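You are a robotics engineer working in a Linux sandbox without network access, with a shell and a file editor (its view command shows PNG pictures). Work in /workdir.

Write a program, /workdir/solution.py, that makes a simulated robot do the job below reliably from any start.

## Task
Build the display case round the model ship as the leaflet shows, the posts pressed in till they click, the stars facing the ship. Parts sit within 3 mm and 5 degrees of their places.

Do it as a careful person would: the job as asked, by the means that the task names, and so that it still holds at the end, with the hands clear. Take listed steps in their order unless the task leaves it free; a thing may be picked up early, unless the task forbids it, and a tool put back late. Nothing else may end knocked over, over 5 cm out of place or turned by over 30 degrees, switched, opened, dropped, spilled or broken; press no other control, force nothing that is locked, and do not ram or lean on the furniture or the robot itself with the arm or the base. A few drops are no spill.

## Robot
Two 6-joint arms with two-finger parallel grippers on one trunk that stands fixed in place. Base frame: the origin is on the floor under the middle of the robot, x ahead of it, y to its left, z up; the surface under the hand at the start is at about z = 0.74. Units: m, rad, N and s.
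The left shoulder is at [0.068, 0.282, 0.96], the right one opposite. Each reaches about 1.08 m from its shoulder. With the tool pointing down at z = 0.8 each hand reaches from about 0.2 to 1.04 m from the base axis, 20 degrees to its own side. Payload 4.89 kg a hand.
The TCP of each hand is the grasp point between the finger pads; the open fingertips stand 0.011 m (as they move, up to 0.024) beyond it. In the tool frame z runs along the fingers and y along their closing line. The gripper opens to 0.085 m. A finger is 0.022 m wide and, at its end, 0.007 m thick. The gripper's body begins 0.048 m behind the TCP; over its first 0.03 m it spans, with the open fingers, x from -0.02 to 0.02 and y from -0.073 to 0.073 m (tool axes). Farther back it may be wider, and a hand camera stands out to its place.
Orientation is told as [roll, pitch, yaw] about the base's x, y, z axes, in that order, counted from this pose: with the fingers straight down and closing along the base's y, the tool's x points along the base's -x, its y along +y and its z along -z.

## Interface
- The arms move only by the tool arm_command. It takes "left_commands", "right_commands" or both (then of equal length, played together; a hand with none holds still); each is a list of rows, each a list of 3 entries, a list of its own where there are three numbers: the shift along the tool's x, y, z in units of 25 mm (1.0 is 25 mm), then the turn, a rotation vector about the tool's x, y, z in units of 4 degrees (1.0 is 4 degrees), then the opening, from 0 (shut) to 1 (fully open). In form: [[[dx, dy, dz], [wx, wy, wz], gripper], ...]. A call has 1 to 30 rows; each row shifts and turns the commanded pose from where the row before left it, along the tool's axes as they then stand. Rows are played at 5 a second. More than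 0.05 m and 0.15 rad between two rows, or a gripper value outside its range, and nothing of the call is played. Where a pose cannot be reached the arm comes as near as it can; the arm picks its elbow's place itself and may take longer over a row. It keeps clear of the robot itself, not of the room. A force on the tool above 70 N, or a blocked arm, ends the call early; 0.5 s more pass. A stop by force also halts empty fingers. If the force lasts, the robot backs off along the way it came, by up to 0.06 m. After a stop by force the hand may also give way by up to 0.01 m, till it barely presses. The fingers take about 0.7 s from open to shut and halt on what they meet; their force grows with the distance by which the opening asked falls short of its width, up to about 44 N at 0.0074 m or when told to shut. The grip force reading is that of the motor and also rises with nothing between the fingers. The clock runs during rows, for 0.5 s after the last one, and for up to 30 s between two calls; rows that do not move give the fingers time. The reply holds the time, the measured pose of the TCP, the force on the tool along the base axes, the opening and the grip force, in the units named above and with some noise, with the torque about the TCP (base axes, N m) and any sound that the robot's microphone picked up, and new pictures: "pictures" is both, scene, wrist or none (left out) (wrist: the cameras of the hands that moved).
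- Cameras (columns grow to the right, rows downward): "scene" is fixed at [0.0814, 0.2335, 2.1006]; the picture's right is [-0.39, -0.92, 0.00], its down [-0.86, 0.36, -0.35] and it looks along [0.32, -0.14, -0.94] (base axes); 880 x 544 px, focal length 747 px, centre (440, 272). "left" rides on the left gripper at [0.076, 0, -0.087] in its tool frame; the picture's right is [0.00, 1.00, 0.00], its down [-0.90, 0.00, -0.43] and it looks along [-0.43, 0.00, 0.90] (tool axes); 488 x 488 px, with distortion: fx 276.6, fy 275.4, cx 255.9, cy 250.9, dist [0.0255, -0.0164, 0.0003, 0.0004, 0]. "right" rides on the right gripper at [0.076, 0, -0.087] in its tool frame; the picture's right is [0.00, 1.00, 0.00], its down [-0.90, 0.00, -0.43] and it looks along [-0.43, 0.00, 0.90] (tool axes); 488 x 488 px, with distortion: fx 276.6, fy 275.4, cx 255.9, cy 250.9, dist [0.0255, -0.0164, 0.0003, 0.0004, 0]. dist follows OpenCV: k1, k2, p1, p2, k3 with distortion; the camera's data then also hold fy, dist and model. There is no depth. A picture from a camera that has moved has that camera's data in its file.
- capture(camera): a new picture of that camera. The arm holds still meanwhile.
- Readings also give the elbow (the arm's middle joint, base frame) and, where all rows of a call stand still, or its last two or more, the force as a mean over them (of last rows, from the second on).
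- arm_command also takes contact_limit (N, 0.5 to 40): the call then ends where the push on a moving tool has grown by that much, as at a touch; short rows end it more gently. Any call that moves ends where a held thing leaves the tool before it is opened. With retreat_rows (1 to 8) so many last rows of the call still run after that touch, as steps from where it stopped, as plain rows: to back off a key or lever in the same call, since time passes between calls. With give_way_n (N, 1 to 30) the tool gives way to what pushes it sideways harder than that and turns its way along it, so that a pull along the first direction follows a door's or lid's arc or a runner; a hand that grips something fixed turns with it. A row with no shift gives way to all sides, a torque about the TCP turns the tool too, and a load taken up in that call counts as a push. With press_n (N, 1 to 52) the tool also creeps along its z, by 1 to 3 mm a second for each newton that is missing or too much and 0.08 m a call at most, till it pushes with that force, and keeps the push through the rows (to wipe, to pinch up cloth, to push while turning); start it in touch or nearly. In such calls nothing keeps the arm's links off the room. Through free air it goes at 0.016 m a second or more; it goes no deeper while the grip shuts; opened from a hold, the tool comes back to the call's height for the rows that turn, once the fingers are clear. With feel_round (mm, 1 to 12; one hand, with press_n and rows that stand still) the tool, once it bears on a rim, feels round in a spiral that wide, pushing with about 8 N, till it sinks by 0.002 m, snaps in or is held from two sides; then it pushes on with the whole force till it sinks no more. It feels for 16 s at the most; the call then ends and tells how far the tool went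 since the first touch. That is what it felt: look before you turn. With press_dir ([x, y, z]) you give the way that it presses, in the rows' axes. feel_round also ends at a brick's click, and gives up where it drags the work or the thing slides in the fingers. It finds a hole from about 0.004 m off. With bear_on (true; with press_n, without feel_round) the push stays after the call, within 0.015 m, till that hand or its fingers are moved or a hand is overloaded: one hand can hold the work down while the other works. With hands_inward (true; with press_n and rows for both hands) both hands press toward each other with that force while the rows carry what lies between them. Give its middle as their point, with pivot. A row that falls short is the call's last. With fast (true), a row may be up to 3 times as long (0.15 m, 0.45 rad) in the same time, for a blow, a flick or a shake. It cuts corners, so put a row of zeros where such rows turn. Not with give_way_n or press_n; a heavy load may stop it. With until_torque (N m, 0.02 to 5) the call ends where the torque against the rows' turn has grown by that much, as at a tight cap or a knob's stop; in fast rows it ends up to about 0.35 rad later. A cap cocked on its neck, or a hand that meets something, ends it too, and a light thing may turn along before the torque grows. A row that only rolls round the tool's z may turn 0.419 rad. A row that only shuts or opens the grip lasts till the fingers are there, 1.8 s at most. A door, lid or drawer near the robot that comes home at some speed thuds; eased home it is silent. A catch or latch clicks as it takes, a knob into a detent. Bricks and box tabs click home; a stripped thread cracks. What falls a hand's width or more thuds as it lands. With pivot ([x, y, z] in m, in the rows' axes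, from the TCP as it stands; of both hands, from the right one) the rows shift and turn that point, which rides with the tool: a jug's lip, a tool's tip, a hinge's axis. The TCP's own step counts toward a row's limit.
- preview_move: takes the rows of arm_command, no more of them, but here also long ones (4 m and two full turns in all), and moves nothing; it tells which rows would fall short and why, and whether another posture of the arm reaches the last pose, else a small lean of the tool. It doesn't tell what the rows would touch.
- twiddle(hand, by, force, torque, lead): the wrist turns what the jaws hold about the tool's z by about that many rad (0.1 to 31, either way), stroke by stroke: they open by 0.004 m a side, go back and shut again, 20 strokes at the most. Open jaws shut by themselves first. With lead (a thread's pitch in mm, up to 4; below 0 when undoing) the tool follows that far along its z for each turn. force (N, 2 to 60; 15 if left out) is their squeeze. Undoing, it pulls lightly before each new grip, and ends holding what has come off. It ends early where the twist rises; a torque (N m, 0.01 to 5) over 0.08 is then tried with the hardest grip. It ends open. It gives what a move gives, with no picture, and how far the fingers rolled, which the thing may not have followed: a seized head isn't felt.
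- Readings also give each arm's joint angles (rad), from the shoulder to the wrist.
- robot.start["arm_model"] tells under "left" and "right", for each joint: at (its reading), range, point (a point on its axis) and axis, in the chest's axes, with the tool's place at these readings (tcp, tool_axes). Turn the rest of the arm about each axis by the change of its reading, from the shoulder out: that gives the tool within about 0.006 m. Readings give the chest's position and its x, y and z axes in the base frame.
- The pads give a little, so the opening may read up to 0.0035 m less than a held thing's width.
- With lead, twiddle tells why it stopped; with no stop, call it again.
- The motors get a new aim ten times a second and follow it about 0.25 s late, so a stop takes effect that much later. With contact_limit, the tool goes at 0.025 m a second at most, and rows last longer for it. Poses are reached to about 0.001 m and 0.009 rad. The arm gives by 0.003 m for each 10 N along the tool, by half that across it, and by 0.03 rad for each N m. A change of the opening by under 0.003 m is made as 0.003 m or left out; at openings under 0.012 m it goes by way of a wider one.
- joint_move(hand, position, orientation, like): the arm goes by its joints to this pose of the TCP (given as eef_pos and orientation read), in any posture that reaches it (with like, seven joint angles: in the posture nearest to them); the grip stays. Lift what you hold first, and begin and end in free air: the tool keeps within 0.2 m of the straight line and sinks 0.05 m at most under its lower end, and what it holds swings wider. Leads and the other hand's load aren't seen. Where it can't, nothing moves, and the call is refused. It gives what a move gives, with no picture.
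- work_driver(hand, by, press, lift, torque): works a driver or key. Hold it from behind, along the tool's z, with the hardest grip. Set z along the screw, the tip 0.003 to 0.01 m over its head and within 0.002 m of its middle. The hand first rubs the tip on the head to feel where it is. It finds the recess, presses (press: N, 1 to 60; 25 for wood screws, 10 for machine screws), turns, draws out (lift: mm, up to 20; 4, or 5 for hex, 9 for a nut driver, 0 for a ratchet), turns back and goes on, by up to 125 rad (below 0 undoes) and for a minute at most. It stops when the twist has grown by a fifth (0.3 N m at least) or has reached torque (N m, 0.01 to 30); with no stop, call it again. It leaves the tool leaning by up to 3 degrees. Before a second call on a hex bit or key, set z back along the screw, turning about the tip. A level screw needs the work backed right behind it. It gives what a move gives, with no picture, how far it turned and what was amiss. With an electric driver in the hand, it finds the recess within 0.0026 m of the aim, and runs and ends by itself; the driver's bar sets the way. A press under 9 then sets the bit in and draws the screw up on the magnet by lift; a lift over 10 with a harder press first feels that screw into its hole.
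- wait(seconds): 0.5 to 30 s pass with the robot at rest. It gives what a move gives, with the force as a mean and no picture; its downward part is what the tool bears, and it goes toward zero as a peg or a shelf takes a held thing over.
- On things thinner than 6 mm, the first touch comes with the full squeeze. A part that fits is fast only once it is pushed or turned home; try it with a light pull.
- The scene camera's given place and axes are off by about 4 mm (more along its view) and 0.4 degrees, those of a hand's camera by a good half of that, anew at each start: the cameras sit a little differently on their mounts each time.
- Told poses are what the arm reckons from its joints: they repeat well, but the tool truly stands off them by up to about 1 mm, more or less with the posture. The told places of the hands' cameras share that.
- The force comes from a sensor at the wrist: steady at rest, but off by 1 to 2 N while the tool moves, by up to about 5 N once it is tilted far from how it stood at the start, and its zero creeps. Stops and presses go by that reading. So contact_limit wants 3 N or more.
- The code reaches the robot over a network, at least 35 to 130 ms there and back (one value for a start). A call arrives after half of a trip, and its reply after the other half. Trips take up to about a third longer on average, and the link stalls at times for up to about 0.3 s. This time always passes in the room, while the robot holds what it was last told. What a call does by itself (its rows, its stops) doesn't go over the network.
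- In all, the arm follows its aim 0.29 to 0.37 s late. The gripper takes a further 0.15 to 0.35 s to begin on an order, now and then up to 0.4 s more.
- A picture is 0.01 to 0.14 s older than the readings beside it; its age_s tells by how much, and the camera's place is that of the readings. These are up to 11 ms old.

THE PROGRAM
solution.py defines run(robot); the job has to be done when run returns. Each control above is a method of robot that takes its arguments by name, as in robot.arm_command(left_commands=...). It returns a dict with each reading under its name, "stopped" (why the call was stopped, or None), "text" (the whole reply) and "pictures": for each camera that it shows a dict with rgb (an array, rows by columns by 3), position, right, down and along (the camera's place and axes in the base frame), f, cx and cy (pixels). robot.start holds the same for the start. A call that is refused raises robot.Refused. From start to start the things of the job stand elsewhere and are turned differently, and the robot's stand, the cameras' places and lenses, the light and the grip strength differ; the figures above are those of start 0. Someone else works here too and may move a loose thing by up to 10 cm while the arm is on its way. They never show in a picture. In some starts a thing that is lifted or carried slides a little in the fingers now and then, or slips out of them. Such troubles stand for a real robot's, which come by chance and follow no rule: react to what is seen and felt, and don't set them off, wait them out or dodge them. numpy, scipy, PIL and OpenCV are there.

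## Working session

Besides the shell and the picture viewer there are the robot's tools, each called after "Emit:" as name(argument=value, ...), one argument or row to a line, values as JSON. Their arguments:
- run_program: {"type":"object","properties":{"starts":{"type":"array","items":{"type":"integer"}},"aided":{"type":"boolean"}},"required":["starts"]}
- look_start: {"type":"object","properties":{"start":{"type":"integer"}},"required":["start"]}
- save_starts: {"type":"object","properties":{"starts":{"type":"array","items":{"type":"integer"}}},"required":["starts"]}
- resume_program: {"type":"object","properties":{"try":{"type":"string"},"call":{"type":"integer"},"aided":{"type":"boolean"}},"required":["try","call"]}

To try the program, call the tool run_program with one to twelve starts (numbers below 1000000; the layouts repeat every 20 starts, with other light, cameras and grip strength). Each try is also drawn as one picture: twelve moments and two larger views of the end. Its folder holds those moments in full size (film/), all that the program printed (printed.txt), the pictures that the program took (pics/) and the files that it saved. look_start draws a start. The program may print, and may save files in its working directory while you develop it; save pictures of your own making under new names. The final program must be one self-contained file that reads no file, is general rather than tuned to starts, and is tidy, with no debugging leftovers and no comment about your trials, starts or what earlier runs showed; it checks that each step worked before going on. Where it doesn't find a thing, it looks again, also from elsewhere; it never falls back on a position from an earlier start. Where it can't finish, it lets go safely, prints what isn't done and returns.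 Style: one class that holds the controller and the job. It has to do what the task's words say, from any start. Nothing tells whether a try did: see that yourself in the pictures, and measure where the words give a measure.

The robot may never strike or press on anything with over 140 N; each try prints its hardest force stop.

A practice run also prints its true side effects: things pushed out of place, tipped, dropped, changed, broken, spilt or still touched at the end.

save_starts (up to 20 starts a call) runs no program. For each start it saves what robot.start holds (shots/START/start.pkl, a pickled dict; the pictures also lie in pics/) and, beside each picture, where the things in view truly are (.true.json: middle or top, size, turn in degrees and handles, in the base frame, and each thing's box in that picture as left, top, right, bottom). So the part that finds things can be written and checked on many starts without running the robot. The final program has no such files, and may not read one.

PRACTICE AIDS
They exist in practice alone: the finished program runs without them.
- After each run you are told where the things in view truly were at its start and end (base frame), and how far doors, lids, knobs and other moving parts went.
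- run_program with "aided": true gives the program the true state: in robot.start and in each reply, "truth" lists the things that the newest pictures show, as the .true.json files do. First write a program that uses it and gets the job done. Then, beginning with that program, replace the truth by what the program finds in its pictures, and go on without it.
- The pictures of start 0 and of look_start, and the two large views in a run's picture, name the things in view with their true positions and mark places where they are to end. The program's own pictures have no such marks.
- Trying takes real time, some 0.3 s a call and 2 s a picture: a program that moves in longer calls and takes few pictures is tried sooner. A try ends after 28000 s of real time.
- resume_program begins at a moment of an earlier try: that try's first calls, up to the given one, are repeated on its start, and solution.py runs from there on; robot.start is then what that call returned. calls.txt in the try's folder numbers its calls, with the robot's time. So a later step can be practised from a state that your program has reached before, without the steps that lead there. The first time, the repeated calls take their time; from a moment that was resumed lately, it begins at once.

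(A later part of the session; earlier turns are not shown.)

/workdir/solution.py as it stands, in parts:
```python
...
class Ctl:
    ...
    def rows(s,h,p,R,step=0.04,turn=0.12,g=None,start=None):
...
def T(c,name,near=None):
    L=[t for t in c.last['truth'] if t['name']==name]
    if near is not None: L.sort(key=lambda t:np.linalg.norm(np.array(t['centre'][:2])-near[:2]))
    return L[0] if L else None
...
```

View /workdir/pics/a.png

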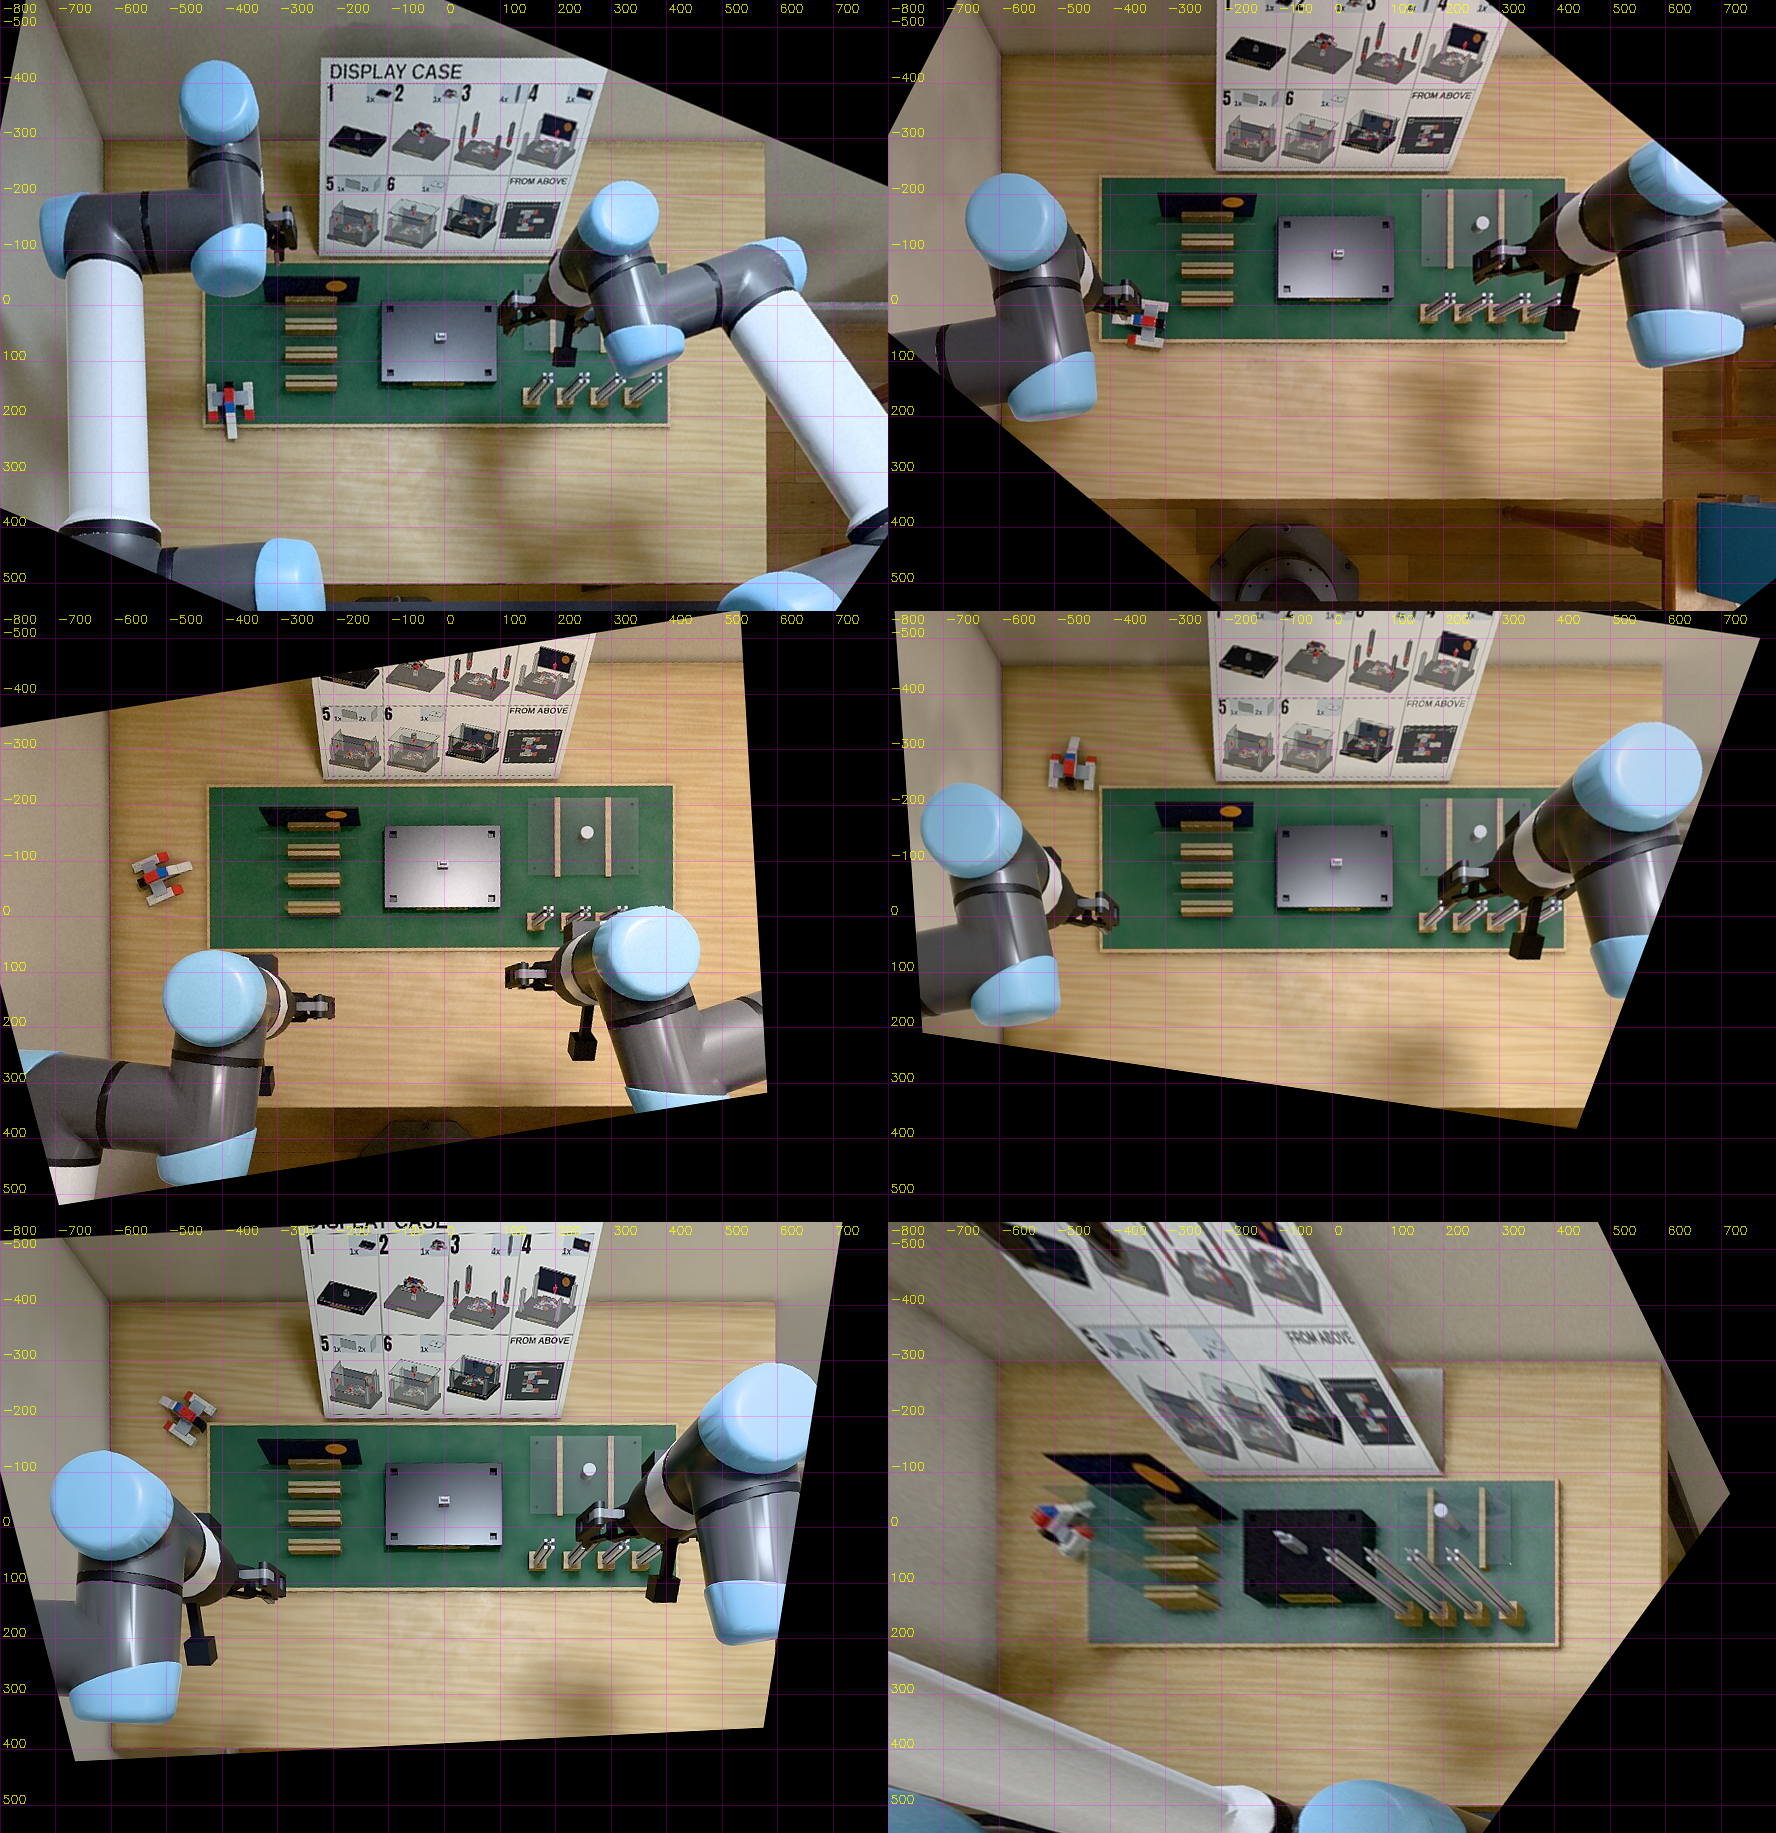

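```bash
cd /workdir && cat > dev/e5.py <<'EOF'
import numpy as np, cv2, pickle
from scipy.spatial.transform import Rotation as Rot
R0=np.diag([-1.,1.,-1.]); Z=[0.,0.,0.]
def ori(roll=0,pitch=0,yaw=0): return Rot.from_euler('xyz',np.radians([roll,pitch,yaw])).as_matrix()@R0
def rvec(R): return Rot.from_matrix(R).as_rotvec()
class Lost(Exception): pass
class C:
    def __init__(s,r):
        s.r=r; s.last=r.start; s.aim={h:s.pose(h) for h in('left','right')}; s.g={'left':1,'right':1}; s.things={}; s.held=None; s.rel=None; s.k=0; s.note(r.start)
    def pose(s,h): return np.array(s.last[h+'_eef_pos']),Rot.from_euler('xyz',s.last[h+'_orientation']).as_matrix()@R0
    def note(s,r):
        for t in r.get('truth',[]):
            n=t['name']; L=s.things.setdefault(n,[]); mx={'corner post':4,'short clear panel':2}.get(n,1)
            if len(L)<mx and all(np.linalg.norm(np.subtract(o['centre'],t['centre']))>0.02 for o in L): L.append(dict(t))
        for n,L in s.things.items():
            new=[t for t in r.get('truth',[]) if t['name']==n]; free=list(range(len(L)))
            pairs=sorted((np.linalg.norm(np.subtract(o['centre'],t['centre'])),i,j) for i,o in enumerate(L) for j,t in enumerate(new)); used=set()
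            for d,i,j in pairs:
                if i not in free or j in used: continue
                free.remove(i); used.add(j); o=L[i]; t=new[j]
                if s.held and o is s.held[1]:
                    if 't' in r:
                        h=s.held[0]; p,R=s.pose(h); rel=np.r_[R.T@(np.array(t['centre'])-p)*1000,(t['yaw']-np.degrees(s.last[h+'_orientation'][2])+180)%360-180,t['tilt']]
                        if s.rel is None: s.rel=rel; print('  hold',n,np.round(rel,1))
                        elif np.abs(rel-s.rel).max()>1.6: print('  **SLIDE',s.k,r['t'],n,np.round(rel-s.rel,1),'z',p[2],r[h+'_grip_width']); s.rel=rel
                elif d>0.0015 or abs(o['yaw']-t['yaw'])>0.5: print('  *moved',s.k,s.last['t'],n,o['centre'],o['yaw'],'->',t['centre'],t['yaw'],t['tilt'])
                o.update(t)
    def cmd(s,h,rows,**kw):
        s.last=s.r.arm_command(**{h+'_commands':rows},**kw); s.k+=1; s.note(s.last)
        if s.last.get('heard'): print('  heard',s.k,s.last['t'],s.last['heard'])
        if s.last['stopped'] and 'as was asked' not in s.last['stopped']:
            print('  **STOP',s.k,s.last['t'],s.last['stopped'],s.pose(h)[0],s.last[h+'_grip_width'])
            s.aim[h]=s.pose(h)
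            raise Lost()
    def go(s,h,p,R=None,step=0.04,g=None,hold=0,**kw):
        p=np.array(p,float); p0,Ra=s.aim[h]; R=Ra if R is None else R
        if g is not None: s.g[h]=g
        rv=rvec(Ra.T@R); n=int(max(1,np.ceil(np.linalg.norm(p-p0)/step),np.ceil(np.linalg.norm(rv)/0.13))); rows=[];Rc=Ra
        for i in range(n):
            rows.append([(Rc.T@(p-p0)/n/0.025).tolist(),(np.degrees(rv/n)/4).tolist(),float(s.g[h])]); Rc=Rc@Rot.from_rotvec(rv/n).as_matrix()
        rows+=[[Z,Z,float(s.g[h])]]*hold
        for i in range(0,len(rows),30):
            s.cmd(h,rows[i:i+30],**kw)
            if s.last['stopped']: break
        s.aim[h]=(p,R)
        if s.last['stopped'] or np.linalg.norm(s.pose(h)[0]-p)>0.002:
            if not s.last['stopped']: print('  off',np.round((s.pose(h)[0]-p)*1000,1),s.last[h+'_wrist_force'])
            s.aim[h]=s.pose(h)
    def rel_(s,h,d,**kw): s.go(h,s.aim[h][0]+d,**kw)
    def grip(s,h,g): s.g[h]=g; s.cmd(h,[[Z,Z,float(g)]])
    def servo(s,h,p,R,pt=np.zeros(3)):
        for i in range(3):
            pm,Rm=s.pose(h); dp=np.array(p)-(pm+Rm@pt)
            if np.linalg.norm(dp[:2])<0.0005: break
            s.rel_(h,0.7*dp)
    def press(s,h,f,n=5):
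        s.cmd(h,[[Z,Z,0.]]*n,press_n=f); F=s.last[h+'_wrist_force']; p,R=s.pose(h); s.aim[h]=(p-[0,0,F[2]*0.00053],R)
        print('  press',f,p,F,s.last[h+'_wrist_torque'])
    def snap(s,cam,name):
        r=s.r.capture(camera=cam); s.k+=1; s.note(r); d=dict(r['pictures'][cam]); d['truth']=[dict(t) for L in s.things.values() for t in L]; d['last']={k:v for k,v in s.last.items() if k!='pictures'}
        pickle.dump(d,open(name+'.pkl','wb'))
    def take(s,h,o): s.grip(h,0); s.held=(h,o); s.rel=None; s.note(s.last); print('  grip',s.last[h+'_grip_width'],s.last[h+'_gripper_force'])
    def let(s,h,g):
        o=s.held[1]; s.grip(h,g); s.held=None; print('  PLACED',o['name'],o['centre'],o['yaw'],o['tilt'],'tcp',s.pose(h)[0])
def run(robot):
    c=C(robot); R=ori(); up=np.array([0,0,1.])
    park={'left':[0.42,0.33,1.03],'right':[0.42,-0.36,1.03]}
    c.go('left',park['left']); c.go('right',park['right']); c.snap('scene','scene0')
    def plinth():
        t=c.things['black plinth'][0]; P=np.array(t['centre']); P[2]=0.7725; a=t['yaw']+90
        return P,a,Rot.from_euler('z',a,degrees=True).as_matrix()
    P0=plinth()[0]
    def guarded(f,h):
        try: f()
        except Lost:
            o=c.held and c.held[1]; c.held=None
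            c.last=robot.wait(seconds=1); c.k+=1; c.note(c.last); c.snap(h,f'lost{c.k}'); c.snap('scene',f'lostscene{c.k}'); print('  LOST',o)
            p=c.pose(h)[0]; c.go(h,[p[0],p[1],max(p[2],0.97)],g=0.4)
    for h in ('right','left'):
        for i,(d,ro,pi,ya) in enumerate([([0,0,0.16],0,0,0),([0,0,0.11],0,0,70),([0,0,0.11],0,0,-70),([0,0,0.075],0,0,0)]):
            c.go(h,P0+d,ori(ro,pi,ya),hold=2); c.snap(h,f'cal_{h}{i}')
        if h=='right': c.go(h,P0+0.2*up); c.go(h,park[h],R)
    h='left'; c.go(h,P0+0.17*up)
    def ship():
        o=c.things['model ship'][0]
        for it in range(3):
            t=dict(o); a=np.radians(t['yaw']); d=np.array([np.cos(a),np.sin(a),0]); g=np.array(t['centre'])-0.009*d; g[2]+=0.0235
            y=(t['yaw']+360)%360-180; fin=90
            if abs(y)>135: y=t['yaw']; fin=-90
            Rs=ori(0,0,y); c.go(h,[g[0],g[1],0.93],ori(0,0,y/2),g=0.45); c.go(h,g+0.11*up,Rs,hold=2); c.snap(h,f'ship_hi{it}')
            if np.linalg.norm(np.subtract(t['centre'],o['centre']))>0.002: continue
            c.go(h,g+0.035*up,Rs,hold=2); c.snap(h,f'ship_lo{it}')
            if np.linalg.norm(np.subtract(t['centre'],o['centre']))<0.002: break
        c.go(h,g+0.008*up); c.go(h,g,step=0.005,contact_limit=5); c.take(h,o); c.snap(h,'ship_held0')
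        c.rel_(h,0.03*up); c.go(h,[g[0],g[1],0.90]); P,a,Rp=plinth(); Rs=ori(0,0,fin+a); p=P+(0.018+0.0385)*up
        c.go(h,[(g[0]+p[0])/2,(g[1]+p[1])/2,0.90],ori(0,0,(y+fin)/2)); c.go(h,[p[0],p[1],0.90],Rs); c.go(h,p+0.035*up,hold=2); c.snap(h,'ship_over')
        pm,Rm=c.pose(h); a=np.radians(o['yaw']); pt=Rm.T@(np.array(o['centre'])-0.009*np.array([np.cos(a),np.sin(a),0])-0.015*up-pm)
        c.go(h,P+0.03*up-Rs@pt); c.servo(h,P+0.03*up,Rs,pt)
        c.rel_(h,-0.02*up,step=0.003,contact_limit=5); c.press(h,8,8); c.rel_(h,0.003*up); c.let(h,0.45); c.go(h,p+0.1*up); c.snap(h,'ship_done')
    guarded(ship,h)
    posts=sorted(c.things['corner post'],key=lambda t:-t['centre'][1])
    for k,(sx,sy) in enumerate([(1,1),(-1,1),(1,-1),(-1,-1)]):
        hn='left' if k==0 else 'right'
        if hn!=h: c.go(h,park[h],R); h=hn
        def post():
            o=posts[k]; g=np.array(o['centre']); g[2]=0.845
            c.go(h,[g[0],g[1],0.93],R,g=0.45); c.go(h,g+0.045*up,hold=2); c.snap(h,f'post_pre{k}'); g=np.array(o['centre']); g[2]=0.845
            c.go(h,g); c.servo(h,g,R); c.take(h,o); c.snap(h,f'post_held{k}')
            c.rel_(h,0.02*up,step=0.01); c.go(h,g+0.13*up)
            P,a,Rp=plinth(); s=P+Rp@[sx*0.056,sy*0.086,0]; Rs=ori(0,0,a)
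            c.go(h,[s[0],s[1],0.975],Rs); c.go(h,s+0.123*up,hold=2); c.snap(h,f'post_over{k}')
            P,a,Rp=plinth(); s=P+Rp@[sx*0.056,sy*0.086,0]; pt=np.array([0,0,0.093])
            if o['tilt']>1: print('  tilted, skipping'); c.go(h,[0.42,-0.1*k,0.95]); c.go(h,[0.42,-0.1*k,0.84],step=0.01,contact_limit=4); c.let(h,0.6); c.rel_(h,0.13*up); return
            c.go(h,s+0.096*up); c.servo(h,s+0.003*up,Rs,pt)
            c.rel_(h,-0.016*up,step=0.003,contact_limit=6)
            for f in (8,14,20,28,36,45):
                c.press(h,f,8 if f==8 else 4)
                if c.last.get('heard') or (f==8 and c.pose(h)[0][2]>0.86): break
            c.rel_(h,(c.pose(h)[0][2]-c.aim[h][0][2]-0.001)*up); c.let(h,0.45); c.go(h,s+0.17*up)
        guarded(post,h)
    c.snap(h,'posts_done'); c.go(h,park[h],R); h='left'
    shorts=sorted(c.things['short clear panel'],key=lambda t:-t['centre'][0])
    for k,(o,tx,ty,yaw) in enumerate([(c.things['starry panel'][0],0.056,0,-90),(shorts[0],0,-0.086,0),(shorts[1],0,0.086,0),(c.things['long clear panel'][0],-0.056,0,-90)]):
        def panel():
            g=np.array(o['centre']); g[2]=0.835; Rg=ori(0,0,-90)
            c.go(h,g+0.12*up,Rg,g=0.27); c.go(h,g+0.045*up,hold=2); c.snap(h,f'panel_pre{k}'); g=np.array(o['centre']); g[2]=0.835
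            c.go(h,g); c.servo(h,g,Rg); c.take(h,o); c.snap(h,f'panel_held{k}')
            c.rel_(h,0.02*up,step=0.01); c.go(h,g+0.133*up)
            P,a,Rp=plinth(); Rg=ori(0,0,yaw+a); s=P+Rp@[tx,ty,0.091]; pt=np.array([0,0,0.086])
            c.go(h,[s[0],s[1],0.968],Rg,hold=2); c.snap(h,f'panel_over{k}')
            P,a,Rp=plinth(); s=P+Rp@[tx,ty,0.091]
            c.go(h,s+0.09*up,ori(0,0,yaw+a)); c.servo(h,s+0.004*up,Rg,pt)
            c.rel_(h,-0.1*up,step=0.004,contact_limit=5); print('  depth',c.pose(h)[0][2]-0.086-P[2],c.last[h+'_wrist_force'])
            if c.pose(h)[0][2]-0.086-P[2]>0.002:
                c.press(h,6,25); c.rel_(h,0.003*up)
            c.let(h,0.27); c.go(h,s+0.09*up)
        guarded(panel,h)
    c.snap(h,'panels_done'); c.go(h,park[h],R); h='right'
    def cover():
        o=c.things['clear cover'][0]; g=np.array(o['centre']); g[2]=0.789; Rg=ori(0,0,o['yaw']+90)
        c.go(h,g+0.15*up,Rg,g=0.55); c.go(h,g+0.05*up,hold=2); c.snap(h,'cover_pre'); g=np.array(o['centre']); g[2]=0.789; Rg=ori(0,0,o['yaw']+90)
        c.go(h,g,Rg); c.servo(h,g,Rg); c.take(h,o); c.snap(h,'cover_held'); c.go(h,g+0.135*up)
        P,a,Rp=plinth(); s=P+0.121*up; Rg=ori(0,0,a)
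        c.go(h,s+0.03*up,Rg,hold=2); c.snap(h,'cover_over'); c.go(h,s+0.013*up); c.servo(h,s+0.013*up,Rg)
        c.rel_(h,-0.02*up,step=0.003,contact_limit=5); print('  depth',c.pose(h)[0][2]-s[2]); c.press(h,5,8); c.rel_(h,0.002*up); c.let(h,0.55); c.go(h,s+0.07*up,hold=2); c.snap(h,'cover_done')
    guarded(cover,h); c.go(h,park[h],R); c.snap('scene','scene1')
EOF
cp dev/e5.py solution.py
```

```text
(no output)
```

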